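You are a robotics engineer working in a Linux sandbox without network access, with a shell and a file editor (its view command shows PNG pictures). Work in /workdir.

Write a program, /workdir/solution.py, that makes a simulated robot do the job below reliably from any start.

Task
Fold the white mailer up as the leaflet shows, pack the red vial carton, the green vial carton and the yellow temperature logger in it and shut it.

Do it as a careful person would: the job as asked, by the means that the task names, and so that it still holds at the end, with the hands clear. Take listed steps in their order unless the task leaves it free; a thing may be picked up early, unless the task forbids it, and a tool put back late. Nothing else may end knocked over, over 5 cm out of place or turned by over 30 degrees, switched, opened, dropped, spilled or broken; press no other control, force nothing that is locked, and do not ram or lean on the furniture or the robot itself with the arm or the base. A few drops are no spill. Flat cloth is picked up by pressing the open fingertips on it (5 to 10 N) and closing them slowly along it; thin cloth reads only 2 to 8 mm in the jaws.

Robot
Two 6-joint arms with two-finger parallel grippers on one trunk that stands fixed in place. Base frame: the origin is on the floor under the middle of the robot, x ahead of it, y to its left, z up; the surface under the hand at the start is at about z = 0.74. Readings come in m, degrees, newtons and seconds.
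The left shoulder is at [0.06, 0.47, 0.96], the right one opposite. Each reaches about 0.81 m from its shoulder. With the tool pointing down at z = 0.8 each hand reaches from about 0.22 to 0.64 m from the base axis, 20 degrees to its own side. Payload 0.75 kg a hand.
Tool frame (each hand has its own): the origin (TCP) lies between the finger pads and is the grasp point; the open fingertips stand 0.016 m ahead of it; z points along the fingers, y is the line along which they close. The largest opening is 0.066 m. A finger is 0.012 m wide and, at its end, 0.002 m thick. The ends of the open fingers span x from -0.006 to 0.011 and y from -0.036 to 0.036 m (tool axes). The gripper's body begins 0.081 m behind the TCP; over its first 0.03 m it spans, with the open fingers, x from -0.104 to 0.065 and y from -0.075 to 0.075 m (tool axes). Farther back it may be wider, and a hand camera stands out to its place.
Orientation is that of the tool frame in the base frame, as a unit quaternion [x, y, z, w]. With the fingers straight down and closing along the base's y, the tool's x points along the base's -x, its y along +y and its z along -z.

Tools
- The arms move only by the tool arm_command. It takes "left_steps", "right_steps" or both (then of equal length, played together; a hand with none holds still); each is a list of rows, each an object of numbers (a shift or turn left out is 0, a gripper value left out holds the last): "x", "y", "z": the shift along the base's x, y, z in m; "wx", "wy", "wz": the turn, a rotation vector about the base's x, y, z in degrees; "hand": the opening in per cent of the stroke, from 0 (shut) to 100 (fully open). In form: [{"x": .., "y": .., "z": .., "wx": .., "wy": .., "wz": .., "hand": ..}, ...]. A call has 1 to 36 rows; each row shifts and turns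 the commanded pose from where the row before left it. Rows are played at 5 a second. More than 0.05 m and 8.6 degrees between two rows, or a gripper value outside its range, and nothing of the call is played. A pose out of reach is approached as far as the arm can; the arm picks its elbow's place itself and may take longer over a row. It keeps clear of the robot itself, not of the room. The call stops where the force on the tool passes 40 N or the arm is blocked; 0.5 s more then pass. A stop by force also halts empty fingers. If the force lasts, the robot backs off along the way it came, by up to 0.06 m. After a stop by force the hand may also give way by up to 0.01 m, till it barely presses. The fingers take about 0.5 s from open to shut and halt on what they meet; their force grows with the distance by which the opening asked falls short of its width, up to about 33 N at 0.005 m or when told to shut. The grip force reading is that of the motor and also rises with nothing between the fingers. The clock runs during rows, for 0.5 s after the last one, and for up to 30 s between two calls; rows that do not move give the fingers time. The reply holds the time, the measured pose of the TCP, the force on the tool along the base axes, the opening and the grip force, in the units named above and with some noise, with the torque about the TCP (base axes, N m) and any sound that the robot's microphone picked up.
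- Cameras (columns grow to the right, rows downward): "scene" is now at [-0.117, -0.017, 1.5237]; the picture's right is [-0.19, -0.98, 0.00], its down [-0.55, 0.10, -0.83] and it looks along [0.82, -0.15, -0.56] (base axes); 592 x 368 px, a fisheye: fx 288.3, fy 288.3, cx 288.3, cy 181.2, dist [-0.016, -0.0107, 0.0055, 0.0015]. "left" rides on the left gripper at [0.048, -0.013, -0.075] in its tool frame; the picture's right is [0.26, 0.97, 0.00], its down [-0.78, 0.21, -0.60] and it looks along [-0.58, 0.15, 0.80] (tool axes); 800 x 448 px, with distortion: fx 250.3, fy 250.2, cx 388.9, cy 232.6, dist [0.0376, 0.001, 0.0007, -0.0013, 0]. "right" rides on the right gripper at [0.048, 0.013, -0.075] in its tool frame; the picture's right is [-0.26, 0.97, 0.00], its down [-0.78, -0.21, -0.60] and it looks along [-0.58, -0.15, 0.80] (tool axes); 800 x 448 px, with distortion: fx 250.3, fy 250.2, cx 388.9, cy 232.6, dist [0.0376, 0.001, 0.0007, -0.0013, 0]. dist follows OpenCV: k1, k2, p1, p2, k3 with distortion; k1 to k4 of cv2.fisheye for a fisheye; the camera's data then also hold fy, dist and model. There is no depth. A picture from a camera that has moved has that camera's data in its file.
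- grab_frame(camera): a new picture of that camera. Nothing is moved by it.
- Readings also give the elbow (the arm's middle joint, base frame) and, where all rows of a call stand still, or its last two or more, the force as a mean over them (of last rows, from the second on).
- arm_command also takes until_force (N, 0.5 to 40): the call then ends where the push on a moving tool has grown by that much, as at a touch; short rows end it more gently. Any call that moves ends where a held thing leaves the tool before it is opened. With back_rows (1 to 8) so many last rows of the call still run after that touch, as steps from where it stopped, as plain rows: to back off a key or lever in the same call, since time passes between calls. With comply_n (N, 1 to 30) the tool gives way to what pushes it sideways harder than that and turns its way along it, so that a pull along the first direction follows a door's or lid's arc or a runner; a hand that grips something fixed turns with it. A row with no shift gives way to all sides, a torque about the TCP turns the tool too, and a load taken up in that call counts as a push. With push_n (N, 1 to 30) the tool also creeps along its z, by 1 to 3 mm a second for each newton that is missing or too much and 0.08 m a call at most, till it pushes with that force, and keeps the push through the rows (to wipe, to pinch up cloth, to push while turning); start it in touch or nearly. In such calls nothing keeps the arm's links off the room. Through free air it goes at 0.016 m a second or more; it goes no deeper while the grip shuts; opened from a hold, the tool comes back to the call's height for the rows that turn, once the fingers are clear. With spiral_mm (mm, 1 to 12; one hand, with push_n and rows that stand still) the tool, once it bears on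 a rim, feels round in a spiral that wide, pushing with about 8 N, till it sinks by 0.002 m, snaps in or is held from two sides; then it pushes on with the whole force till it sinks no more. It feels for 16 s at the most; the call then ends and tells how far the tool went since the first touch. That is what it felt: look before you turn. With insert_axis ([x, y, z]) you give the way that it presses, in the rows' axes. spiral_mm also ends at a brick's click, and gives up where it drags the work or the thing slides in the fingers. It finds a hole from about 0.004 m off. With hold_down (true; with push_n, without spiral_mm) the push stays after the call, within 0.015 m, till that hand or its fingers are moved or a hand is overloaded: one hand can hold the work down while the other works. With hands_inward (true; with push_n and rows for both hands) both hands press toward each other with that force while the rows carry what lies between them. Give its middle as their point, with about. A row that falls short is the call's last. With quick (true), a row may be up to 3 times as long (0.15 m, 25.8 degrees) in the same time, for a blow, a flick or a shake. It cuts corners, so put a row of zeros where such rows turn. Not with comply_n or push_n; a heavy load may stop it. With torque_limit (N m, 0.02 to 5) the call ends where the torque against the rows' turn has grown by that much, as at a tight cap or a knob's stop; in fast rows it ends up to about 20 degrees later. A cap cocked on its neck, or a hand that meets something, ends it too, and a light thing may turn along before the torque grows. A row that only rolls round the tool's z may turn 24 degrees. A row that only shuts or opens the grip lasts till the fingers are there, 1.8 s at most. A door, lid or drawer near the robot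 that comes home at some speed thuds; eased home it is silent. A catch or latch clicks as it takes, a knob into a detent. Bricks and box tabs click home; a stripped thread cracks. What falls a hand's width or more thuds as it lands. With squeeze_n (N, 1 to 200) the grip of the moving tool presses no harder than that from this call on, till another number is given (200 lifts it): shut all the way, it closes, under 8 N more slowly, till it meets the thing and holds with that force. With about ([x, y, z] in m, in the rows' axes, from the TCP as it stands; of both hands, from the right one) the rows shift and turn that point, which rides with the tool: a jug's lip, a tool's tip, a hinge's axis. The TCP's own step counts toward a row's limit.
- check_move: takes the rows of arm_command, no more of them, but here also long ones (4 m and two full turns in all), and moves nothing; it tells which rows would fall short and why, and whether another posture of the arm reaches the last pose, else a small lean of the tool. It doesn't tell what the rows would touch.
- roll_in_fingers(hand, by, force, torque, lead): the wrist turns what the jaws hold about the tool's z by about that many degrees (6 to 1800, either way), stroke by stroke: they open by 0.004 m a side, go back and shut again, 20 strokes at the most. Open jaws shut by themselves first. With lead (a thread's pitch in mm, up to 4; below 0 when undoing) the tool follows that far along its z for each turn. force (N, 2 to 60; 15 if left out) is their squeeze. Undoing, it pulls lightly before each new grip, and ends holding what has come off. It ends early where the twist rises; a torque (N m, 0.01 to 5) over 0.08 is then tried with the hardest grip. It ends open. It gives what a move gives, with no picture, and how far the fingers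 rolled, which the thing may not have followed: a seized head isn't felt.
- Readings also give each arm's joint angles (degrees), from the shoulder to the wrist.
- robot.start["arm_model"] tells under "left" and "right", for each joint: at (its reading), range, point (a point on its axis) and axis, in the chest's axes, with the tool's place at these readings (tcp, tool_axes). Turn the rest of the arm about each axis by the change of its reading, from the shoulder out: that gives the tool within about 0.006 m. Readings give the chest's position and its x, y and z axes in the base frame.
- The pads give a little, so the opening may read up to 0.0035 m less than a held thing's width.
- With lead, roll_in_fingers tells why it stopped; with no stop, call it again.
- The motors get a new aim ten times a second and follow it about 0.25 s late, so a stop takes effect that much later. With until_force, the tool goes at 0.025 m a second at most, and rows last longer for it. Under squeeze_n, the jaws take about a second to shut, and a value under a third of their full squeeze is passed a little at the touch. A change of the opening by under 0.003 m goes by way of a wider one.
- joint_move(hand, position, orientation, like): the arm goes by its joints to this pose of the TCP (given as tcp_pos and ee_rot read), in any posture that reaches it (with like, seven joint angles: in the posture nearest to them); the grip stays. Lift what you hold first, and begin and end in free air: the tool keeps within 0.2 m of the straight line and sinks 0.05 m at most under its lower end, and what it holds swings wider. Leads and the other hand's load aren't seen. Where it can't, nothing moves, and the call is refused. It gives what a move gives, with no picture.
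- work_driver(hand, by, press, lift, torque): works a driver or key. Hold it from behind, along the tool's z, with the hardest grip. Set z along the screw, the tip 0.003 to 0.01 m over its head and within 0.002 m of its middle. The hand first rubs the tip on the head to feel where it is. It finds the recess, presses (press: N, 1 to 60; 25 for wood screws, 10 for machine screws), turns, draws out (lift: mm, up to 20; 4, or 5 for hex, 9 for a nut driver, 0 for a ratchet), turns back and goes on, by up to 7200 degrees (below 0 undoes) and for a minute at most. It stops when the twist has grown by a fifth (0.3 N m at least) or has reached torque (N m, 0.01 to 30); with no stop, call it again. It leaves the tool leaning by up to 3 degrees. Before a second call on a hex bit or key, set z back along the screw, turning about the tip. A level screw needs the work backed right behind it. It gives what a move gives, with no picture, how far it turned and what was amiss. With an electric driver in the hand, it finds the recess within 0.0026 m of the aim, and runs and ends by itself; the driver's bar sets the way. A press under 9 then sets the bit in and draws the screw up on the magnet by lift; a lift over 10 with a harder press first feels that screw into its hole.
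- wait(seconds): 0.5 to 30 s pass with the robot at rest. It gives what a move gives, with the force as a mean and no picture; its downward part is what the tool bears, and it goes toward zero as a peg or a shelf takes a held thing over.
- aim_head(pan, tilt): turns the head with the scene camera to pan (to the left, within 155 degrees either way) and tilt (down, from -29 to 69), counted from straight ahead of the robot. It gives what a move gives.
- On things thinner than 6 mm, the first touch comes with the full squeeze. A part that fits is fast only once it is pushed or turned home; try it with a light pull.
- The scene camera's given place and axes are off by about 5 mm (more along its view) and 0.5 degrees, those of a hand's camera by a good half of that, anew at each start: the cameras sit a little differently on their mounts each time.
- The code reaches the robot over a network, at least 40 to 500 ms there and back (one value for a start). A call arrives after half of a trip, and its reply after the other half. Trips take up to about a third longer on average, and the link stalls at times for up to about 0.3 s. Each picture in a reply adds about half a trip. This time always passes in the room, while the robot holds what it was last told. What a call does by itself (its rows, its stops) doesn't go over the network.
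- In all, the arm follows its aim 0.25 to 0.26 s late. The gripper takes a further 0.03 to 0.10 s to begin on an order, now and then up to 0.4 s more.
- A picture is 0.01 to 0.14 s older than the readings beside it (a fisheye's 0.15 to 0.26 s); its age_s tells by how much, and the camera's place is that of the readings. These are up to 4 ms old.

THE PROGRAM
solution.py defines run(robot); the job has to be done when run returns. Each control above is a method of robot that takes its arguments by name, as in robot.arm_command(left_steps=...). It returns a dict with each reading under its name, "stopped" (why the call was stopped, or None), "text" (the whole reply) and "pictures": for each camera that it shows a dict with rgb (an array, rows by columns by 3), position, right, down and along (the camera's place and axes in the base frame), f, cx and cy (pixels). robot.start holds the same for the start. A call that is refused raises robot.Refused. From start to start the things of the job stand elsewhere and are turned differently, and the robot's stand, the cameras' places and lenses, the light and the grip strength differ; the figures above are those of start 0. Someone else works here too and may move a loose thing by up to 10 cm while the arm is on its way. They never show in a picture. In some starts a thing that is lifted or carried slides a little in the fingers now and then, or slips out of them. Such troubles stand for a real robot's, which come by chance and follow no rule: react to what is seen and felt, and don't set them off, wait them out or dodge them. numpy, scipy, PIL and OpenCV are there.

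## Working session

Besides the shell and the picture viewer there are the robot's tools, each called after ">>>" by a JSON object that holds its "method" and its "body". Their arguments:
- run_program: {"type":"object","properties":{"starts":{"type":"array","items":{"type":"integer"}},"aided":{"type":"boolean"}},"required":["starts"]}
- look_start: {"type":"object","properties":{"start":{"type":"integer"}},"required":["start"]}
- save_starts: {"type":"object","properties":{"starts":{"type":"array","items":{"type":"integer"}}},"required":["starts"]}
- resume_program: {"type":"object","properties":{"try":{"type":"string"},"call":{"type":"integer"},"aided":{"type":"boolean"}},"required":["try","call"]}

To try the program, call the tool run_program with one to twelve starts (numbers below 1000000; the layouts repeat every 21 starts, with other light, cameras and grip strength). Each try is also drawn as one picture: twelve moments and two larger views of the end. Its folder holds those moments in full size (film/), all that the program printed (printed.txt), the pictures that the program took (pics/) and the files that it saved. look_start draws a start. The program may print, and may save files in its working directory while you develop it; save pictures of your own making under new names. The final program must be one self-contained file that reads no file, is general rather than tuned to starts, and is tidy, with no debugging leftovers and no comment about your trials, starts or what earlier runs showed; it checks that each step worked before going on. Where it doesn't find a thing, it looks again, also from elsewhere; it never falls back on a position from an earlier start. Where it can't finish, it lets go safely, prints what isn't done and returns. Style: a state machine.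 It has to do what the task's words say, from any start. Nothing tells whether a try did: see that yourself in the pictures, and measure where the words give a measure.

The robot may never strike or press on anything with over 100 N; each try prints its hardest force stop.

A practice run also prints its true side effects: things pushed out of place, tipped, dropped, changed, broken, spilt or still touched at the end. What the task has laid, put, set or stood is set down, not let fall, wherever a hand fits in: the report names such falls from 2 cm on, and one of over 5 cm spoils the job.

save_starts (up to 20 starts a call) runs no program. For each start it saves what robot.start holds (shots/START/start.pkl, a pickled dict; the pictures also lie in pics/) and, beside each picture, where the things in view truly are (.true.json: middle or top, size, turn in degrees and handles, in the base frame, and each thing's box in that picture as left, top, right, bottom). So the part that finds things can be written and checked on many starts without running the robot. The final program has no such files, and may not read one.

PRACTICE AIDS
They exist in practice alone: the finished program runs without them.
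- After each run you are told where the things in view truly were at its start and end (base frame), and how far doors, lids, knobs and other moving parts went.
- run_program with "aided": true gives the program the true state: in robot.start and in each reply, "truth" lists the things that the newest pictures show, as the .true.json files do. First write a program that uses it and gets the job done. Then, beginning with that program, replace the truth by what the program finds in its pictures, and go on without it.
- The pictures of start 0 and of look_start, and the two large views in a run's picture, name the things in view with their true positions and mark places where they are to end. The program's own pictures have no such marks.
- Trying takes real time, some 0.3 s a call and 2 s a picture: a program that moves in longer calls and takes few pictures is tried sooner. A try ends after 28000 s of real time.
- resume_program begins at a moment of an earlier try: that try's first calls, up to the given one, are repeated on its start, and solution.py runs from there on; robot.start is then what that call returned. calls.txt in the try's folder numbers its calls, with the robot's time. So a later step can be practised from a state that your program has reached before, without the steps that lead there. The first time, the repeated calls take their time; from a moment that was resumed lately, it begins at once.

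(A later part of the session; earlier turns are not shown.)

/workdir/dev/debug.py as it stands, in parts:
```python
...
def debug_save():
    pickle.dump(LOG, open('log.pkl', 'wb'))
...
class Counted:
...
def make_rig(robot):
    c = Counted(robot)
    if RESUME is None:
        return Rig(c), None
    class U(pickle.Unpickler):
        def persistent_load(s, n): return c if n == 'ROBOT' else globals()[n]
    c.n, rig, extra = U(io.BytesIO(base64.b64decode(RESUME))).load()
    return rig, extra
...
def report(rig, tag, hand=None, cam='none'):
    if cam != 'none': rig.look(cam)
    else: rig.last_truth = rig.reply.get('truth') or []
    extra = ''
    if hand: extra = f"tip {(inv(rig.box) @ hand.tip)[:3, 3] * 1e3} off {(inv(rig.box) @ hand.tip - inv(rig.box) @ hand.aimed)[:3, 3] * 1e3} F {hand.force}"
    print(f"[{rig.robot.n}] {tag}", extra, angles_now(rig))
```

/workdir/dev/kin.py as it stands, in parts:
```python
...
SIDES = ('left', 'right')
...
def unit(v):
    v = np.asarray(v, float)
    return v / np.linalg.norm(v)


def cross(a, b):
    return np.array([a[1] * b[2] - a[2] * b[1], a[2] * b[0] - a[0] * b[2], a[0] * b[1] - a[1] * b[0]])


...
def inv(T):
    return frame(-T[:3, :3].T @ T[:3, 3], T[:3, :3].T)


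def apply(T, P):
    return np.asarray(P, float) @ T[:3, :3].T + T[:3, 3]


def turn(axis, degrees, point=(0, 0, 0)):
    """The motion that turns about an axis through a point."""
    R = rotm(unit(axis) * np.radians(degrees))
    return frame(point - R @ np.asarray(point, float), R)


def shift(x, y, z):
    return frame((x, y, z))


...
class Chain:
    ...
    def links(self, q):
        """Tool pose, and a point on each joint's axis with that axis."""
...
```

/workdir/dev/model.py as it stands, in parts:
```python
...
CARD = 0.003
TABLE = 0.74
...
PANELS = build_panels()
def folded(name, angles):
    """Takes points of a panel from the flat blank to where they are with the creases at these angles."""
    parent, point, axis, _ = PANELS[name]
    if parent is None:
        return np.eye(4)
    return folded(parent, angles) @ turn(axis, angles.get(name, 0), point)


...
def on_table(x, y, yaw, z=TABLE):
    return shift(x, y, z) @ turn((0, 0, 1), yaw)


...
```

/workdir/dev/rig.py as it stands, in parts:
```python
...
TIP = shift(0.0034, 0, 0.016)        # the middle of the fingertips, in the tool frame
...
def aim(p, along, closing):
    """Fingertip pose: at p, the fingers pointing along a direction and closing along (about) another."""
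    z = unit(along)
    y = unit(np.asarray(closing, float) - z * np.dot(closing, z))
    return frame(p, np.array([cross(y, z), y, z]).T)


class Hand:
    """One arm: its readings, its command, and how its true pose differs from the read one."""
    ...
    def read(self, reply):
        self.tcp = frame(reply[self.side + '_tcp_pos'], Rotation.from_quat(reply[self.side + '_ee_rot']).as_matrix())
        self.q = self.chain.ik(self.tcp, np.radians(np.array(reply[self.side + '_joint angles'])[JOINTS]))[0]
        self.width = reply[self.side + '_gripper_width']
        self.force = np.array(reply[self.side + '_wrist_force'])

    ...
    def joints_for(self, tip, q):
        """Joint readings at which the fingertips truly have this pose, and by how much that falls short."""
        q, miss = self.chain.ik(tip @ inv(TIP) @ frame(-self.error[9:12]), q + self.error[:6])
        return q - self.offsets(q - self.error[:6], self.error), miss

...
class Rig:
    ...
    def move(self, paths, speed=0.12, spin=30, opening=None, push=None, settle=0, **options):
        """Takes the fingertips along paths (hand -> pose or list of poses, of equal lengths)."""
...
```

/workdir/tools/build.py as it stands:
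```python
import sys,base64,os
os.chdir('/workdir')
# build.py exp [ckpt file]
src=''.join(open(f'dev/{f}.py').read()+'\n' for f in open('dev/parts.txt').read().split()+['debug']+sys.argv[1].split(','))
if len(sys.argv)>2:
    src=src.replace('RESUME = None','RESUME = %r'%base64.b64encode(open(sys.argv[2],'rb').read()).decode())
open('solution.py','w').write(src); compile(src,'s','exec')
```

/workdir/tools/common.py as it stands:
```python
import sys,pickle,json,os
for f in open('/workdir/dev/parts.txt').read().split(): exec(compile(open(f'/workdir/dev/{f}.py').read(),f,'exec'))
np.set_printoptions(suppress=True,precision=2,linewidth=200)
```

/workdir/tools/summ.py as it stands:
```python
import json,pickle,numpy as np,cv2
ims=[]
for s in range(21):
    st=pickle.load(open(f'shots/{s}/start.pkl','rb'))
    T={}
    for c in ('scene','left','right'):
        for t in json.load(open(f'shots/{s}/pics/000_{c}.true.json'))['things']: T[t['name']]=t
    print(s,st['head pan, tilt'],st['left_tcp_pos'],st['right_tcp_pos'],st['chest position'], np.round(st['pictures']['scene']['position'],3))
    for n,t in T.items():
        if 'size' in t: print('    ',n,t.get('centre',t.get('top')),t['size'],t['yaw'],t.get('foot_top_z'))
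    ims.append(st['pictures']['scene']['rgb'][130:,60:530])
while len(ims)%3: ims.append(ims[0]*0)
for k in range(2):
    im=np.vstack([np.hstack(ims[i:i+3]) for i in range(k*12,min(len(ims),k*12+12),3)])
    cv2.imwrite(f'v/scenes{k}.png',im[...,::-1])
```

```bash
cd /workdir
cat > dev/e4.py <<'E'
def run(robot):
  try:
    rig,_=make_rig(robot); B=rig.box; L,R=rig.left,rig.right
    f=lambda v,z,l=0.2: B@aim((0.08,-v,z),(0,l,-1),(0,1,1))
    arc=lambda a,r=0.036: f(0.09+r*np.cos(np.radians(a))-0.0045*np.sin(np.radians(a)),0.0015+r*np.sin(np.radians(a))+0.0025*np.cos(np.radians(a)))
    def rep(t):
        report(rig,t,None,R); p=(inv(B)@R.tip)[:3,3]*1e3; print('    finger',p,'r',np.hypot(p[1]+90,p[2]-1.5).round(1),'a',np.degrees(np.arctan2(p[2]-1.5,-90-p[1])).round(),R.force)
    rig.move({R:[f(0.12,0.07,0.6),f(0.07,0.07),f(0.07,0.04)]}); 
    a0=100
    for a in (50,25,0):
        rig.move({R:[arc(x) for x in np.linspace(a0,a,8)]},speed=0.05); rep(f'to {a}')
        rig.move({R:[arc(x) for x in np.linspace(a,a0,8)]},speed=0.05); rep(f'   back')
    # drag test
    rig.move({R:f(0.2,0.1,0.6)})
    T=L.aimed
    rig.move({L:shift(0.03,0.0,0)@T},speed=0.04,push={L:(0,0,-10)}); report(rig,'drag',L,R)
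    T=L.aimed
    rig.move({L:turn((0,0,1),25,T[:3,3])@T},speed=0.04,spin=15,push={L:(0,0,-10)}); report(rig,'turn',L,R)
    T=L.aimed
    rig.move({L:shift(0.0,-0.06,0)@T},speed=0.04,push={L:(0,0,-10)}); report(rig,'drag',L,R)
    T=L.aimed
    rig.move({L:shift(0.0,0,0.1)@T}); report(rig,'up',L,R)
  finally: debug_save()
E
python3 tools/build.py job0,e4 runs/018_start0/ck_ear.pkl; tail -1 runs/018_start0/calls.txt; python3 tools/summ.py
```

```text
96 122.9 s grab_frame
0 [-10.7, 33.8] [0.3303, 0.1282, 0.9985] [0.33, -0.1286, 1.0161] [-0.0, -0.0, 0.9601] [-0.117 -0.017  1.524]
     white mailer [0.323, -0.028, 0.741] [0.186, 0.108, 0.003] -106.0 [0.74, 0.743]
     red vial carton [0.319, 0.277, 0.756] [0.064, 0.032, 0.032] -115.0 [0.74, 0.772]
     white mailer inside [0.327, -0.029, 0.743] [0.142, 0.081] -106.0 None
     green vial carton [0.436, 0.258, 0.756] [0.064, 0.032, 0.032] -93.0 [0.74, 0.772]
     yellow temperature logger [0.35, -0.436, 0.749] [0.06, 0.036, 0.018] -130.0 [0.74, 0.758]
1 [14.3, 65.4] [0.338, 0.1039, 0.9967] [0.3888, -0.2148, 1.013] [-0.0, -0.0001, 0.96] [-0.147  0.015  1.48 ]
     white mailer [0.314, -0.061, 0.741] [0.186, 0.108, 0.003] -99.0 [0.74, 0.743]
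     red vial carton [0.312, 0.287, 0.756] [0.064, 0.032, 0.032] -81.0 [0.74, 0.772]
     white mailer inside [0.318, -0.062, 0.743] [0.142, 0.081] -99.0 None
     green vial carton [0.515, 0.235, 0.756] [0.064, 0.032, 0.032] -79.0 [0.74, 0.772]
     yellow temperature logger [0.285, -0.377, 0.749] [0.06, 0.036, 0.018] -92.0 [0.74, 0.758]
2 [-13.3, 34.3] [0.333, 0.122, 1.0242] [0.3368, -0.1102, 1.0387] [-0.0001, 0.0002, 0.96] [-0.118 -0.021  1.523]
     white mailer [0.325, -0.025, 0.741] [0.186, 0.108, 0.003] -123.0 [0.74, 0.743]
     red vial carton [0.332, 0.299, 0.756] [0.064, 0.032, 0.032] -112.0 [0.74, 0.772]
     white mailer inside [0.328, -0.027, 0.743] [0.142, 0.081] -123.0 None
     green vial carton [0.528, 0.233, 0.756] [0.064, 0.032, 0.032] -91.0 [0.74, 0.772]
     yellow temperature logger [0.394, -0.39, 0.749] [0.06, 0.036, 0.018] -57.0 [0.74, 0.758]
3 [-22.7, 67.9] [0.3569, 0.2782, 1.0519] [0.2746, -0.0936, 1.0715] [0.0001, -0.0001, 0.96] [-0.153 -0.022  1.478]
     white mailer [0.262, 0.038, 0.741] [0.186, 0.108, 0.003] -75.0 [0.74, 0.743]
     red vial carton [0.341, 0.275, 0.756] [0.064, 0.032, 0.032] -66.0 [0.74, 0.772]
     white mailer inside [0.266, 0.039, 0.743] [0.142, 0.081] -75.0 None
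     green vial carton [0.426, 0.287, 0.756] [0.064, 0.032, 0.032] -53.0 [0.74, 0.772]
     yellow temperature logger [0.354, -0.345, 0.749] [0.06, 0.036, 0.018] -96.0 [0.74, 0.758]
4 [-12.4, 51.1] [0.3856, 0.162, 0.9747] [0.3366, -0.1099, 0.9893] [-0.0, 0.0002, 0.9598] [-0.131 -0.017  1.498]
     white mailer [0.333, -0.034, 0.741] [0.186, 0.108, 0.003] -121.0 [0.74, 0.743]
     red vial carton [0.332, 0.261, 0.756] [0.064, 0.032, 0.032] -115.0 [0.74, 0.772]
     white mailer inside [0.336, -0.036, 0.743] [0.142, 0.081] -121.0 None
     green vial carton [0.44, 0.279, 0.756] [0.064, 0.032, 0.032] -54.0 [0.74, 0.772]
     yellow temperature logger [0.31, -0.356, 0.749] [0.06, 0.036, 0.018] -87.0 [0.74, 0.758]
5 [3.5, 66.9] [0.3343, 0.117, 1.0128] [0.2641, -0.1206, 1.0729] [0.0001, -0.0001, 0.9599] [-0.147  0.004  1.479]
     white mailer [0.332, -0.025, 0.741] [0.186, 0.108, 0.003] -112.0 [0.74, 0.743]
     red vial carton [0.313, 0.259, 0.756] [0.064, 0.032, 0.032] -118.0 [0.74, 0.772]
     white mailer inside [0.336, -0.027, 0.743] [0.142, 0.081] -112.0 None
     green vial carton [0.524, 0.234, 0.756] [0.064, 0.032, 0.032] -89.0 [0.74, 0.772]
     yellow temperature logger [0.484, -0.469, 0.749] [0.06, 0.036, 0.018] -127.0 [0.74, 0.758]
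6 [3.2, 41.1] [0.3399, 0.0985, 1.019] [0.3978, -0.212, 0.995] [0.0, -0.0001, 0.96] [-0.12   0.005  1.512]
     white mailer [0.28, -0.041, 0.741] [0.186, 0.108, 0.003] -117.0 [0.74, 0.743]
     red vial carton [0.276, 0.232, 0.756] [0.064, 0.032, 0.032] -112.0 [0.74, 0.772]
     white mailer inside [0.284, -0.043, 0.743] [0.142, 0.081] -117.0 None
     green vial carton [0.493, 0.25, 0.756] [0.064, 0.032, 0.032] -73.0 [0.74, 0.772]
     yellow temperature logger [0.226, -0.434, 0.749] [0.06, 0.036, 0.018] -82.0 [0.74, 0.758]
7 [-12.4, 53.0] [0.3869, 0.2226, 1.0125] [0.3807, -0.1733, 1.002] [0.0001, 0.0001, 0.9601] [-0.132 -0.016  1.495]
     white mailer [0.334, -0.002, 0.741] [0.186, 0.108, 0.003] -116.0 [0.74, 0.743]
     red vial carton [0.332, 0.228, 0.756] [0.064, 0.032, 0.032] -109.0 [0.74, 0.772]
     white mailer inside [0.338, -0.004, 0.743] [0.142, 0.081] -116.0 None
     green vial carton [0.523, 0.23, 0.756] [0.064, 0.032, 0.032] -52.0 [0.74, 0.772]
     yellow temperature logger [0.251, -0.326, 0.749] [0.06, 0.036, 0.018] -82.0 [0.74, 0.758]
8 [3.6, 39.2] [0.3511, 0.2281, 1.051] [0.3447, -0.0795, 0.9804] [0.0001, -0.0001, 0.9602] [-0.119  0.006  1.515]
     white mailer [0.324, 0.034, 0.741] [0.186, 0.108, 0.003] -76.0 [0.74, 0.743]
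     red vial carton [0.407, 0.284, 0.756] [0.064, 0.032, 0.032] -74.0 [0.74, 0.772]
     white mailer inside [0.328, 0.035, 0.743] [0.142, 0.081] -76.0 None
     green vial carton [0.471, 0.29, 0.756] [0.064, 0.032, 0.032] -72.0 [0.74, 0.772]
     yellow temperature logger [0.463, -0.311, 0.749] [0.06, 0.036, 0.018] -69.0 [0.74, 0.758]
9 [3.3, 67.8] [0.317, 0.1588, 1.0701] [0.3401, -0.0967, 0.9992] [-0.0, -0.0002, 0.96] [-0.149  0.003  1.478]
     white mailer [0.328, -0.036, 0.741] [0.186, 0.108, 0.003] -112.0 [0.74, 0.743]
     red vial carton [0.37, 0.25, 0.756] [0.064, 0.032, 0.032] -116.0 [0.74, 0.772]
     white mailer inside [0.332, -0.037, 0.743] [0.142, 0.081] -112.0 None
     green vial carton [0.484, 0.282, 0.756] [0.064, 0.032, 0.032] -93.0 [0.74, 0.772]
     yellow temperature logger [0.452, -0.354, 0.749] [0.06, 0.036, 0.018] -72.0 [0.74, 0.758]
10 [10.0, 44.3] [0.3359, 0.112, 1.0277] [0.3302, -0.1274, 1.0089] [0.0002, -0.0, 0.9599] [-0.124  0.015  1.508]
     white mailer [0.295, -0.059, 0.741] [0.186, 0.108, 0.003] -104.0 [0.74, 0.743]
     red vial carton [0.304, 0.249, 0.756] [0.064, 0.032, 0.032] -121.0 [0.74, 0.772]
     white mailer inside [0.299, -0.06, 0.743] [0.142, 0.081] -104.0 None
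     green vial carton [0.417, 0.26, 0.756] [0.064, 0.032, 0.032] -78.0 [0.74, 0.772]
     yellow temperature logger [0.429, -0.432, 0.749] [0.06, 0.036, 0.018] -84.0 [0.74, 0.758]
11 [-22.3, 67.8] [0.3273, 0.1343, 0.9955] [0.3933, -0.1419, 0.978] [0.0, -0.0001, 0.9601] [-0.153 -0.022  1.478]
     white mailer [0.29, -0.01, 0.741] [0.186, 0.108, 0.003] -104.0 [0.74, 0.743]
     red vial carton [0.209, 0.269, 0.756] [0.064, 0.032, 0.032] -80.0 [0.74, 0.772]
     white mailer inside [0.294, -0.011, 0.743] [0.142, 0.081] -104.0 None
     green vial carton [0.331, 0.273, 0.756] [0.064, 0.032, 0.032] -120.0 [0.74, 0.772]
     yellow temperature logger [0.456, -0.373, 0.749] [0.06, 0.036, 0.018] -79.0 [0.74, 0.758]
12 [-6.1, 48.2] [0.2803, 0.0756, 1.0741] [0.4023, -0.2758, 1.0385] [0.0001, -0.0001, 0.96] [-0.126 -0.009  1.502]
     white mailer [0.337, -0.13, 0.741] [0.186, 0.108, 0.003] -111.0 [0.74, 0.743]
     red vial carton [0.317, 0.309, 0.756] [0.064, 0.032, 0.032] -113.0 [0.74, 0.772]
     white mailer inside [0.341, -0.131, 0.743] [0.142, 0.081] -111.0 None
     green vial carton [0.39, 0.252, 0.756] [0.064, 0.032, 0.032] -59.0 [0.74, 0.772]
     yellow temperature logger [0.396, -0.426, 0.749] [0.06, 0.036, 0.018] -123.0 [0.74, 0.758]
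13 [9.8, 64.0] [0.34, 0.0994, 0.9766] [0.379, -0.1759, 0.9856] [0.0001, 0.0, 0.96] [-0.144  0.011  1.482]
     white mailer [0.321, -0.063, 0.741] [0.186, 0.108, 0.003] -103.0 [0.74, 0.743]
     red vial carton [0.243, 0.276, 0.756] [0.064, 0.032, 0.032] -67.0 [0.74, 0.772]
     white mailer inside [0.325, -0.064, 0.743] [0.142, 0.081] -103.0 None
     green vial carton [0.414, 0.269, 0.756] [0.064, 0.032, 0.032] -79.0 [0.74, 0.772]
     yellow temperature logger [0.452, -0.422, 0.749] [0.06, 0.036, 0.018] -62.0 [0.74, 0.758]
14 [12.2, 68.8] [0.3368, 0.1103, 1.0429] [0.3808, -0.1724, 0.989] [-0.0001, 0.0002, 0.9601] [-0.151  0.012  1.477]
     white mailer [0.231, -0.055, 0.741] [0.186, 0.108, 0.003] -93.0 [0.74, 0.743]
     red vial carton [0.315, 0.301, 0.756] [0.064, 0.032, 0.032] -111.0 [0.74, 0.772]
     white mailer inside [0.235, -0.056, 0.743] [0.142, 0.081] -93.0 None
     green vial carton [0.424, 0.254, 0.756] [0.064, 0.032, 0.032] -67.0 [0.74, 0.772]
     yellow temperature logger [0.279, -0.465, 0.749] [0.06, 0.036, 0.018] -76.0 [0.74, 0.758]
15 [-16.7, 50.7] [0.315, 0.1621, 1.0716] [0.3419, -0.0908, 0.9865] [-0.0, 0.0002, 0.9599] [-0.132 -0.023  1.498]
     white mailer [0.288, 0.046, 0.741] [0.186, 0.108, 0.003] -80.0 [0.74, 0.743]
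     red vial carton [0.399, 0.263, 0.756] [0.064, 0.032, 0.032] -54.0 [0.74, 0.772]
     white mailer inside [0.292, 0.047, 0.743] [0.142, 0.081] -80.0 None
     green vial carton [0.567, 0.224, 0.756] [0.064, 0.032, 0.032] -52.0 [0.74, 0.772]
     yellow temperature logger [0.337, -0.411, 0.749] [0.06, 0.036, 0.018] -123.0 [0.74, 0.758]
16 [-8.1, 49.5] [0.3439, 0.0851, 1.0329] [0.3152, -0.1616, 1.0354] [0.0001, -0.0002, 0.9601] [-0.128 -0.011  1.5  ]
     white mailer [0.321, -0.103, 0.741] [0.186, 0.108, 0.003] -108.0 [0.74, 0.743]
     red vial carton [0.245, 0.258, 0.756] [0.064, 0.032, 0.032] -95.0 [0.74, 0.772]
     white mailer inside [0.325, -0.104, 0.743] [0.142, 0.081] -108.0 None
     green vial carton [0.493, 0.272, 0.756] [0.064, 0.032, 0.032] -64.0 [0.74, 0.772]
     yellow temperature logger [0.253, -0.377, 0.749] [0.06, 0.036, 0.018] -103.0 [0.74, 0.758]
17 [-26.8, 68.8] [0.3676, 0.1995, 0.9756] [0.3777, -0.1796, 1.01] [-0.0, -0.0001, 0.9602] [-0.156 -0.026  1.477]
     white mailer [0.295, -0.045, 0.741] [0.186, 0.108, 0.003] -114.0 [0.74, 0.743]
     red vial carton [0.297, 0.248, 0.756] [0.064, 0.032, 0.032] -98.0 [0.74, 0.772]
     white mailer inside [0.298, -0.047, 0.743] [0.142, 0.081] -114.0 None
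     green vial carton [0.38, 0.285, 0.756] [0.064, 0.032, 0.032] -124.0 [0.74, 0.772]
     yellow temperature logger [0.306, -0.326, 0.749] [0.06, 0.036, 0.018] -63.0 [0.74, 0.758]
18 [-12.2, 51.4] [0.3935, 0.2258, 0.9742] [0.2839, -0.0611, 1.0615] [0.0, 0.0, 0.9599] [-0.131 -0.016  1.498]
     white mailer [0.273, -0.002, 0.741] [0.186, 0.108, 0.003] -81.0 [0.74, 0.743]
     red vial carton [0.236, 0.288, 0.756] [0.064, 0.032, 0.032] -62.0 [0.74, 0.772]
     white mailer inside [0.277, -0.001, 0.743] [0.142, 0.081] -81.0 None
     green vial carton [0.353, 0.308, 0.756] [0.064, 0.032, 0.032] -100.0 [0.74, 0.772]
     yellow temperature logger [0.265, -0.378, 0.749] [0.06, 0.036, 0.018] -57.0 [0.74, 0.758]
19 [-18.5, 68.8] [0.3044, 0.1817, 1.0684] [0.3412, -0.0938, 1.0089] [0.0003, -0.0, 0.96] [-0.153 -0.018  1.477]
     white mailer [0.335, -0.015, 0.741] [0.186, 0.108, 0.003] -64.0 [0.74, 0.743]
     red vial carton [0.356, 0.294, 0.756] [0.064, 0.032, 0.032] -100.0 [0.74, 0.772]
     white mailer inside [0.339, -0.013, 0.743] [0.142, 0.081] -64.0 None
     green vial carton [0.424, 0.247, 0.756] [0.064, 0.032, 0.032] -62.0 [0.74, 0.772]
     yellow temperature logger [0.423, -0.41, 0.749] [0.06, 0.036, 0.018] -58.0 [0.74, 0.758]
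20 [-1.4, 68.8] [0.3943, 0.1379, 0.9759] [0.3222, -0.1469, 1.0039] [-0.0, 0.0, 0.96] [-1.500e-01 -1.000e-03  1.477e+00]
     white mailer [0.279, -0.088, 0.741] [0.186, 0.108, 0.003] -56.0 [0.74, 0.743]
     red vial carton [0.24, 0.24, 0.756] [0.064, 0.032, 0.032] -61.0 [0.74, 0.772]
     white mailer inside [0.282, -0.086, 0.743] [0.142, 0.081] -56.0 None
     green vial carton [0.397, 0.252, 0.756] [0.064, 0.032, 0.032] -93.0 [0.74, 0.772]
     yellow temperature logger [0.439, -0.444, 0.749] [0.06, 0.036, 0.018] -76.0 [0.74, 0.758]
```

>>> {"method": "resume_program", "body": {"try": "runs/018_start0", "call": 96, "aided": true}}

```text
start 0: the program ran to its end; ended at 146 s after 22 calls; force stops 1, the hardest at 40 N; side effects: none; picture: runs/019_start0/film.png
truly, at the start (base frame, m): white mailer middle [0.323, -0.028, 0.741], turned -106.0 degrees; red vial carton middle [0.319, 0.277, 0.756], turned -115.0 degrees; white mailer inside top [0.327, -0.029, 0.743], turned -106.0 degrees; green vial carton middle [0.436, 0.258, 0.756], turned -93.0 degrees; yellow temperature logger middle [0.35, -0.436, 0.749], turned -130.0 degrees; white mailer left wall top middle [0.367, 0.126, 0.741], turned to 0.0 degrees (shut 90.0, open 0.0); white mailer left outer wall middle [0.358, 0.092, 0.741], turned to -0.0 degrees (shut 90.0, open 0.0); white mailer left front ear middle [0.274, 0.105, 0.741], turned to -0.0 degrees (shut 90.0, open 0.0); white mailer left inner wall middle [0.377, 0.159, 0.741], turned to 0.0 degrees (shut 90.0, open 0.0); white mailer right back ear middle [0.372, -0.16, 0.741], turned to 0.0 degrees (shut 90.0, open 0.0); white mailer right outer wall middle [0.288, -0.148, 0.741], turned to -0.0 degrees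 (shut 90.0, open 0.0); white mailer right wall top middle [0.278, -0.181, 0.741], turned to 0.0 degrees (shut 90.0, open 0.0); white mailer left back ear middle [0.435, 0.058, 0.741], turned to 0.0 degrees (shut 90.0, open 0.0); white mailer right inner wall middle [0.269, -0.214, 0.741], turned to 0.0 degrees (shut 90.0, open 0.0); white mailer back wall middle [0.405, -0.051, 0.741], turned to -0.0 degrees (shut 90.0, open 0.0); white mailer front wall middle [0.241, -0.004, 0.741], turned to 0.0 degrees (shut 90.0, open 0.0)
truly, at the end (base frame, m): white mailer middle [0.329, -0.093, 0.742], turned -103.0 degrees; red vial carton middle [0.319, 0.277, 0.756], turned -115.0 degrees; white mailer inside top [0.333, -0.094, 0.743], turned -103.0 degrees; green vial carton middle [0.436, 0.258, 0.756], turned -93.0 degrees; yellow temperature logger middle [0.35, -0.436, 0.749], turned -130.0 degrees; white mailer right back ear middle [0.386, -0.219, 0.754], turned to 31.9 degrees (shut 90.0, open 0.0); white mailer right wall top middle [0.293, -0.248, 0.742], turned to -0.1 degrees (shut 90.0, open 0.0); white mailer right outer wall middle [0.301, -0.214, 0.742], turned to 0.1 degrees (shut 90.0, open 0.0); white mailer right inner wall middle [0.285, -0.282, 0.742], turned to -0.0 degrees (shut 90.0, open 0.0); white mailer back wall middle [0.412, -0.112, 0.742], turned to 0.0 degrees (shut 90.0, open 0.0); white mailer left back ear middle [0.436, -0.001, 0.742], turned to 0.2 degrees (shut 90.0, open 0.0); white mailer left outer wall middle [0.357, 0.029, 0.742], turned to 0.0 degrees (shut 90.0, open 0.0); white mailer left wall top middle [0.365, 0.063, 0.742], turned to -0.0 degrees (shut 90.0, open 0.0); white mailer right lid wing middle [0.47, -0.233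, 0.742], turned to 0.2 degrees (shut 90.0, open 0.0); white mailer left lid wing middle [0.518, -0.028, 0.742], turned to 0.2 degrees (shut 90.0, open 0.0); white mailer lid middle [0.494, -0.131, 0.742], turned to -0.0 degrees (shut 90.0, open 0.0)
truly, parts that move: white mailer left wall top turns from 90 (shut) to 0 (open) degrees: 0 at the start, 0 to 0 on the way, -0 at the end; white mailer left outer wall turns from 90 (shut) to 0 (open) degrees: -0 at the start, -0 to 0.1 on the way, 0 at the end; white mailer left front ear turns from 90 (shut) to 0 (open) degrees: -0 at the start, -0 to -0 on the way, 0 at the end; white mailer left inner wall turns from 90 (shut) to 0 (open) degrees: 0 at the start, 0 to 0 on the way, -0 at the end; white mailer right back ear turns from 90 (shut) to 0 (open) degrees: 0 at the start, 0 to 163.4 on the way, 31.9 at the end; white mailer right outer wall turns from 90 (shut) to 0 (open) degrees: -0 at the start, -0 to 0.2 on the way, 0.1 at the end; white mailer right wall top turns from 90 (shut) to 0 (open) degrees: 0 at the start, -0.1 to 0 on the way, -0.1 at the end; white mailer left back ear turns from 90 (shut) to 0 (open) degrees: 0 at the start, 0 to 0.2 on the way, 0.2 at the end
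[94] to 50  right back ear=45 | box [0.326, -0.027, 0.741] -105.0 tilt 0
    finger [  79.5 -109.5   27.7] r 32.7 a 53.0 [ 8.3  9.1 -5.2]
[96]    back  right back ear=65 | box [0.326, -0.027, 0.741] -105.0 tilt 0
    finger [ 79.1 -81.1  33.9] r 33.6 a 105.0 [-7.4 -7.8  1. ]
[98] to 25  right back ear=23 | box [0.326, -0.027, 0.741] -105.0 tilt 0
    finger [  79.9 -120.5   17.6] r 34.5 a 28.0 [2.8 3.1 3.2]
[100]    back  right back ear=53 | box [0.326, -0.027, 0.741] -105.0 tilt 0
    finger [ 79.4 -81.3  33.5] r 33.1 a 105.0 [-7.5 -8.1  3. ]
[102] to 0  right back ear=1 | box [0.326, -0.027, 0.741] -105.0 tilt 0
    finger [  80.9 -124.6    2.9] r 34.7 a 2.0 [1.3 2.4 4.6]
[104]    back  right back ear=31 | box [0.326, -0.027, 0.741] -105.0 tilt 0
    finger [ 79.7 -81.4  33.5] r 33.1 a 105.0 [-7.6 -8.8  1.9]
<106> stops so far: 1, the hardest at 40 N / stopped in row 3 (left hand): the force on the tool passed its limit at 40 N (the readings are from after the stop); the commanded pose is now the measured one
[107] drag tip [56.1 46.   3.9] off [0. 0. 0.] F [-0.5  1.7  3.8] right back ear=31 | box [0.326, -0.026, 0.741] -105.0 tilt 0
<108> stops so far: 1, the hardest at 40 N
[109] turn tip [57.4 52.4  4.5] off [1.3 6.4 0.7] F [ 8.1 -2.8  5.9] right back ear=31 | box [0.327, -0.035, 0.741] -105.0 tilt 0
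<110> stops so far: 1, the hardest at 40 N
[111] drag tip [75.3 -3.2  3.2] off [ 1.6  8.1 -0.6] F [-5.6 13.3 16. ] right back ear=32 | box [0.331, -0.093, 0.741] -103.0 tilt 0
<112> stops so far: 1, the hardest at 40 N
[113] up tip [ 76.7 -14.9 105.3] off [ 3.1 -3.6  1.4] F [ 0.5 -1.1 -6.1] right back ear=32 | box [0.329, -0.093, 0.742] -103.0 tilt 0
```

```bash
cd /workdir
python3 - <<'E'
exec(open('/workdir/tools/common.py').read())
st=pickle.load(open('/workdir/shots/0/start.pkl','rb'))
for s in SIDES:
    print(s,st['arm_model'][s]['range']); print(st['arm_model'][s]['axis']); print(st['arm_model'][s]['point'])
E
python3 -c "
import json;d=json.load(open('/workdir/shots/0/pics/000_scene.true.json'));print(d[0] if isinstance(d,list) else d); print(d[6])" | cut -c1-700
```

```text
left [[-175.0, 175.0], [-104.0, 70.0], [0.0, 0.0], [2.0, 178.0], [-175.0, 175.0], [-105.0, 126.0], [-175.0, 175.0]]
[[0.0, 0.0, -1.0], [0.7846, 0.6201, 0.0], [0.0, 0.0, 0.0], [0.7846, 0.6201, 0.0], [-0.6162, 0.7796, 0.1121], [0.7845, 0.6201, -0.0001], [0.008, -0.01, 0.9999]]
[[0.06, 0.47, -0.0481], [0.06, 0.47, 0.0], [0.06, 0.47, 0.0], [0.1469, 0.3601, 0.2719], [0.2701, 0.2042, 0.2495], [0.3317, 0.1262, 0.2382], [0.3309, 0.1272, 0.1335]]
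right [[-175.0, 175.0], [-104.0, 70.0], [0.0, 0.0], [2.0, 178.0], [-175.0, 175.0], [-105.0, 126.0], [-175.0, 175.0]]
[[0.0, 0.0, 1.0], [-0.7842, 0.6205, 0.0], [0.0, 0.0, 0.0], [-0.7842, 0.6205, 0.0], [0.6194, 0.783, -0.0573], [-0.7842, 0.6205, 0.0005], [-0.0082, -0.0096, -0.9999]]
[[0.06, -0.47, -0.048], [0.06, -0.47, 0.0], [0.06, -0.47, 0.0], [0.1457, -0.3616, 0.2729], [0.2696, -0.2051, 0.2614], [0.3316, -0.1268, 0.2557], [0.3307, -0.1278, 0.1509]]
{'time_s': 0.0, 'things': [{'name': 'white mailer', 'centre': [0.323, -0.028, 0.741], 'size': [0.186, 0.108, 0.003], 'yaw': -106.0, 'tilt': 0, 'foot_top_z': [0.74, 0.743], 'box': [229, 296, 297, 332]}, {'name': 'red vial carton', 'centre': [0.319, 0.277, 0.756], 'size': [0.064, 0.032, 0.032], 'yaw': -115.0, 'tilt': 0, 'foot_top_z': [0.74, 0.772], 'box': [153, 311, 180, 333]}, {'name': 'white mailer inside', 'top': [0.327, -0.029, 0.743], 'size': [0.142, 0.081], 'yaw': -106.0}, {'name': 'green vial carton', 'centre': [0.436, 0.258, 0.756], 'size': [0.064, 0.032, 0.032], 'yaw': -93.0, 'tilt': 0, 'foot_top_z': [0.74, 0.772], 'box': [162, 283, 186, 300]}, {'name': 'yellow temperature logger', 'cTraceback (most recent call last):
  File "<string>", line 2, in <module>
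    import json;d=json.load(open('/workdir/shots/0/pics/000_scene.true.json'));print(d[0] if isinstance(d,list) else d); print(d[6])
                                                                                                                               ~^^^
KeyError: 6
```

```bash
cd /workdir && cat > tools/geo.py <<'E'
# offline geometry checks: exec after common.py
from scipy.spatial import cKDTree, ConvexHull
ST=pickle.load(open('/workdir/shots/0/start.pkl','rb'))
def _box(x,y,z): return np.array([(a,b,c) for a in x for b in y for c in z],float)
SECT=[(.016,.002,-.002,.0085),(-.005,.010,-.009,.013),(-.022,.018,-.015,.017),(-.045,.026,-.025,.022),(-.078,.028,-.03,.025)]
def gripper_parts(side,w):
    P={}
    for s in(-1,1):
        for i,(a,b) in enumerate(zip(SECT,SECT[1:])):
            P[f'f{"+" if s>0 else "-"}{i}']=np.array([(x,s*(w/2+t),z) for z,T,x0,x1 in(a,b) for x in(x0,x1) for t in(0,T)])
    o=-.013 if side=='left' else .013
    P['rail']=_box((-.035,.02),(-.075,.075),(-.078,-.11)); P['cam']=_box((.03,.065),(o-.025,o+.025),(-.075,-.105))
    P['dummy']=np.r_[_box((-.06,-.104),(-.025,.025),(-.09,)),_box((-.04,-.11),(-.025,.025),(-.15,))]
    P['wrist']=_box((-.03,.03),(-.035,.035),(-.11,-.22))
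    return P
def _surf(V,d=0.003):
    H=ConvexHull(V,qhull_options='QJ'); out=[]
    for t in H.simplices:
        a,b,c=V[t]; n=int(max(np.linalg.norm(b-a),np.linalg.norm(c-a),np.linalg.norm(c-b))/d)+1
        i,j=np.meshgrid(np.arange(n+1),np.arange(n+1)); k=i+j<=n
        out.append(a+np.outer(i[k]/n,b-a)+np.outer(j[k]/n,c-a))
    out=np.vstack(out); return out[np.unique(np.round(out/d*1.5),axis=0,return_index=True)[1]]
_C={}
def cloud(side,w):
    k=(side,round(w,3))
    if k not in _C: _C[k]={n:_surf(V,0.0015 if n[-1]=='0' else 0.004) for n,V in gripper_parts(side,w).items()}
    return _C[k]
def panel_dist(P,name,angles,B):
    X=apply(inv(B@folded(name,angles)),P); poly=PANELS[name][3]
    a=poly; b=np.roll(poly,-1,0); e=b-a
    t=np.clip(((X[:,None,:2]-a)*e).sum(2)/(e*e).sum(1),0,1); d=np.linalg.norm(X[:,None,:2]-a-t[...,None]*e,axis=2).min(1)
    cr=e[:,0]*(X[:,None,1]-a[:,1])-e[:,1]*(X[:,None,0]-a[:,0]); ins=(cr>=0).all(1)|(cr<=0).all(1)
    h=np.abs(X[:,2]-CARD/2)-CARD/2
    return np.where(ins,np.where(h<0.0008,-np.maximum(d,1e-4),h),np.hypot(d,np.maximum(h,0))).min()
class Geo:
    def __init__(s,B):
        s.B=B; s.h={k:Hand(k,ST) for k in SIDES}; s.q={k:s.h[k].q for k in SIDES}; s.frames=[]; s.state={}
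    def check(s,tag,poses,angles,near=0.004,draw=True,quiet=False):
        """poses: side -> (tip pose in box frame, width)"""
        s.state.update(poses); out=[tag]; allp={}; solids=[]
        for k,(T,w) in s.state.items():
            T=s.B@T; q,miss=s.h[k].joints_for(T,s.q[k]); s.q[k]=q; tool=T@inv(TIP)
            C={n:apply(tool,V) for n,V in cloud(k,w).items()}
            _,pts,_=s.h[k].chain.links(q)
            arm=pts[2]+np.outer(np.linspace(0,1,40),pts[4]-pts[2])
            allp[k]=np.vstack(list(C.values())); solids+=[(apply(tool,V),(70,70,150) if k=='left' else (70,130,70)) for V in gripper_parts(k,w).values()]
            if k not in poses: continue
            body=np.vstack([v for n,v in C.items() if n[0]!='f']); A=allp[k]; low=A[(A[:,2]>0.79)&(A[:,2]<0.92)]
            m=f"{k[0].upper()} q{np.degrees(q).round().astype(int)}"
            if miss>0.001: m+=f' MISS {miss*1e3:.0f}'
            if body[:,2].min()<TABLE+0.02: m+=f' bodyz {(body[:,2].min()-TABLE)*1e3:.0f}'
            if A[:,2].min()<TABLE-0.0005: m+=f' TABLE {(A[:,2].min()-TABLE)*1e3:.0f}'
            if len(low) and low[:,0].min()<0.19: m+=f' deck {low[:,0].min()*1e3:.0f}'
            if ((arm[:,2]<0.94)&(arm[:,0]<0.21)).any(): m+=' ARMDECK'
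            for p in PANELS:
                if panel_dist(A[::7],p,angles,s.B)>0.02: continue
                hits={n:panel_dist(V,p,angles,s.B) for n,V in C.items()}; hits={n:d for n,d in hits.items() if d<near}
                if hits: n=min(hits,key=hits.get); m+=f" [{p}:{n} {hits[n]*1e3:.0f}]"
            out.append(m)
        if len(allp)==2:
            d=cKDTree(allp['left']).query(allp['right'][::2])[0].min()
            if d<0.04: out.append(f'HANDS {d*1e3:.0f}')
        if not quiet: print(' '.join(out))
        if draw: s.frames.append((tag,solids,dict(angles)))
    def draw(s,views=((0,10),(90,10),(30,50)),cols=2,size=(300,230),sel=None):
        ims=[]
        for tag,solids,angles in (s.frames if sel is None else [s.frames[i] for i in sel]):
            row=[]
            for az,el in views:
                az,el=np.radians([az,el]); f=np.array([np.cos(az)*np.cos(el),np.sin(az)*np.cos(el),-np.sin(el)]); r=unit(cross(f,(0,0,1))); u=cross(r,f)
                W,H=size; im=np.full((H,W,3),110,np.uint8); zb=np.full((H,W),9.); c=s.B[:3,3]+(0.01,0,0.07); k=W/0.5; tris=[]
                for p in PANELS:
                    V=apply(s.B@folded(p,angles),np.c_[PANELS[p][3],np.full(len(PANELS[p][3]),CARD/2)]); tris.append((V,(235,240,240),True))
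                for V,col in solids:
                    for t in ConvexHull(V,qhull_options='QJ').simplices: tris.append((V[t],col,False))
                yy,xx=np.mgrid[:H,:W]
                for V,col,line in tris:
                    X=np.c_[W/2+k*(V-c)@r,H/2-k*(V-c)@u,(V-c)@f]; m=np.zeros((H,W),np.uint8); cv2.fillPoly(m,[np.round(X[:,:2]).astype(np.int32)],1)
                    if line: cv2.polylines(m,[np.round(X[:,:2]).astype(np.int32)],True,2)
                    i=m>0; co=np.linalg.lstsq(np.c_[X[:,:2],np.ones(len(X))],X[:,2],rcond=None)[0]
                    z=np.clip(co[0]*xx[i]+co[1]*yy[i]+co[2],X[:,2].min(),X[:,2].max()); ok=z<zb[i]+(0.001 if line else 0)
                    n=cross(V[1]-V[0],V[2]-V[0]); n=n/(np.linalg.norm(n)+1e-12); sh=0.6+0.4*abs(n@unit((.3,.5,.8)))
                    I,J=yy[i][ok],xx[i][ok]; zb[I,J]=z[ok]; im[I,J]=np.where((m[I,J]==2)[:,None],30,np.array(col)*sh)
                row.append(im)
            row=np.hstack(row); cv2.putText(row,tag,(3,14),0,0.5,(0,255,255),1); ims.append(row)
        while len(ims)%cols: ims.append(ims[0]*0)
        cv2.imwrite('/workdir/v/a.png',np.vstack([np.hstack(ims[i:i+cols]) for i in range(0,len(ims),cols)]))
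def mm(*p): return np.array(p,float)/1000
E
cat > tools/t4.py <<'E'
exec(open('/workdir/tools/common.py').read()); exec(open('/workdir/tools/geo.py').read())
def finger(p, along, closing, which, width): return aim(p, along, closing) @ shift(0, -which * width / 2, 0)
g=Geo(on_table(0.35,-0.04,0))
g.check('lift ear',{'left':(aim(mm(70,40,4),(0,-.7,-1),(-1,0,0)),.066),'right':(finger(mm(82,-140,0),(0,.3,-1),(0,1,1),-1,.066),.066)},{})
def pinch(th,ph,tilt,w=.003):
    a={'back':th,'right back ear':ph}
    return (folded('right back ear',a)@aim(mm(88,-108,1.5),(-np.sin(np.radians(tilt)),np.cos(np.radians(tilt)),0),(0,0,1)),w),a
for th,ph,t in((0,45,0),(30,45,0),(60,35,15),(90,15,25),(115,0,25)):
    T,a=pinch(th,ph,t); g.check(f'{th}',{'right':T,'left':(aim(mm(-25,70,4),(0.2,-.9,-1),(0,1,0)),0)},a)
for th,d in((57,(-.6,.65,-.45)),(75,(-.55,.65,-.5)),(110,(-.4,.65,-.6)),(170,(-.1,.55,-.8))):
    a={'back':th,'right back ear':15*(th<150)}
    p=apply(folded('back',a),mm(104,-72,-3)); g.check(f's2 {th}',{'right':(aim(p,d,(0,1,1)),0),'left':(aim(mm(0,190,4),(0,-.6,-1),(0,1,0)),0)},a)
g.draw()
E
time python3 tools/t4.py
```

```text
lift ear L q[44 49 80 48 34 97] [floor:f+0 -20] [back:f-0 -14] R q[35 39 93 21 40 19] TABLE -1 [right back ear:f-0 1]
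0 L q[ 51  37 113 118  20 -66] [floor:f-0 -23] R q[ 25  41 103  74  42 -36] [right back ear:f-0 -24]
30 L q[ 51  37 113 118  20 -66] [floor:f-0 -23] R q[  31   34  121  129   33 -105] [right back ear:f-0 -24]
60 L q[ 51  37 113 118  20 -66] [floor:f-0 -23] R q[  29   35  126  133   46 -136] [right back ear:f+0 -24]
90 L q[ 51  37 113 118  20 -66] [floor:f-0 -23] [left wing:dummy -14] R q[  25   39  125  122   55 -165] bodyz 18 [right back ear:f-0 -24]
115 L q[ 51  37 113 118  20 -66] [floor:f-0 -23] [lid:rail 2] [left wing:rail -4] R q[  24   41  125  119   60 -175] MISS 64 bodyz 1 [right back ear:f-0 -24] [right inner:cam -9]
s2 57 L q[ 35  31 118  66  27 -24] [left inner:f+0 -30] R q[23 65 56 57 91 -7] bodyz 9 [back:f-0 -15] [lid:f+0 -3] [right back ear:f-0 1] [right wing:f+3 -26]
s2 75 L q[ 35  31 118  66  27 -24] [left inner:f+0 -30] R q[ 24  58  67  56  84 -11] [back:f-0 -14] [lid:f+0 -2] [right back ear:f-0 3] [right wing:cam -6]
s2 110 L q[ 35  31 118  66  27 -24] [left inner:f+0 -30] R q[ 27  46  88  58  68 -17] [back:f-0 -13] [right back ear:f-0 4]
s2 170 L q[ 35  31 118  66  27 -24] [left inner:f+0 -30] R q[ 36  35 109  61  36 -17] [back:f-0 1]
real	0m3.401s
user	0m3.565s
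sys	0m0.040s
```

View /workdir/v/a.png

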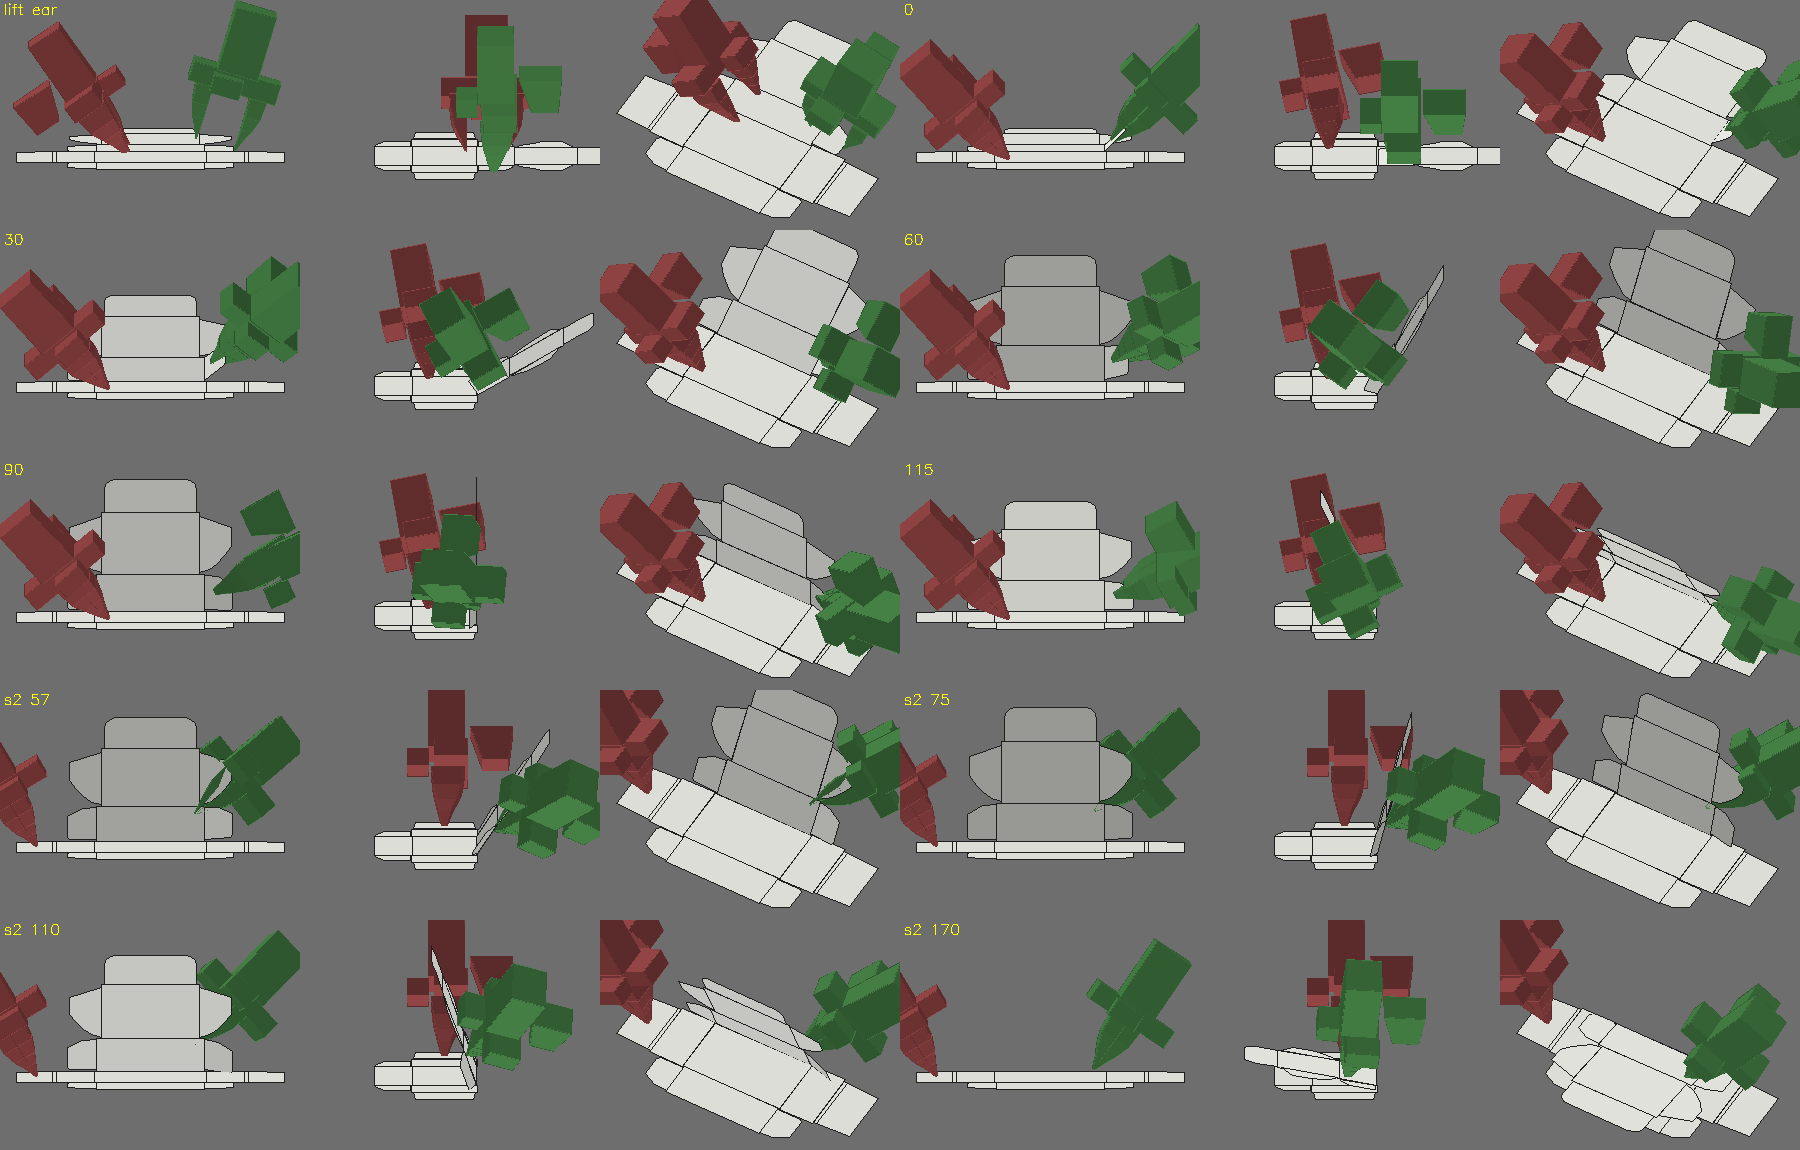

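```bash
cd /workdir && cat > tools/t4.py <<'E'
exec(open('/workdir/tools/common.py').read()); exec(open('/workdir/tools/geo.py').read())
def finger(p, along, closing, which, width): return aim(p, along, closing) @ shift(0, -which * width / 2, 0)
g=Geo(on_table(0.35,-0.04,-10))
def fork(p,roll,d=(0,.8,-.6)): return aim(p,d,(0,1,1))@turn((0,0,1),roll)@shift(0,.033,0)
H=(aim(mm(-42,45,4),(0.45,-.8,-1),(0,1,1))@turn((0,0,1),-90),.05)
for th,roll,lid,ear in((20,0,0,37),(50,15,0,30),(90,45,0,15),(130,50,-15,0),(170,50,-55,0)):
    a={'back':th,'right back ear':ear,'lid':lid}
    g.check(f'{th}',{'right':(fork(apply(folded('back',a),mm(103,-76,-2)),roll),.066),'left':H},a)
g.draw()
E
time python3 tools/t4.py
```

```text
20 R q[ 28  38 108  96  40 -46] [back:f-0 -14] [right back ear:f-1 -17] L q[ 57  38 112 139  15 -64] TABLE -14 [floor:f+0 -9] [front:f+1 -14] [left front ear:f+1 -7] [left outer:f+1 -5]
50 R q[ 28  34 110  94  39 -28] [back:f-0 -15] [right back ear:f-1 -12] L q[ 57  38 112 139  15 -64] TABLE -14 [floor:f+0 -9] [front:f+1 -14] [left front ear:f+1 -7] [left outer:f+1 -5]
90 R q[ 29  32 114  97  39   0] [back:f-0 -14] [lid:f-0 2] [right back ear:f-0 -8] [right wing:cam -10] L q[ 57  38 112 139  15 -64] TABLE -14 [floor:f+0 -9] [front:f+1 -14] [left front ear:f+1 -7] [left outer:f+1 -5]
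130 R q[ 32  31 119 106  38  -4] [back:f-0 -13] [lid:f-0 2] [right back ear:f-0 -2] [right wing:f-2 -4] L q[ 57  38 112 139  15 -64] TABLE -14 [floor:f+0 -9] [front:f+1 -14] [lid:rail -18] [tuck:rail 1] [left front ear:f+1 -7] [left outer:f+1 -5] [left wing:dummy -17]
170 R q[ 34  35 122 115  39 -13] bodyz 15 [back:f-0 -13] [right back ear:f-0 -6] [right wing:f-2 -7] L q[ 57  38 112 139  15 -64] TABLE -14 [floor:f+0 -9] [front:f+1 -14] [lid:f-1 -41] [tuck:rail -26] [left front ear:f+1 -7] [left outer:f+1 -5] [left wing:rail -14]
real	0m2.273s
user	0m2.274s
sys	0m0.096s
```

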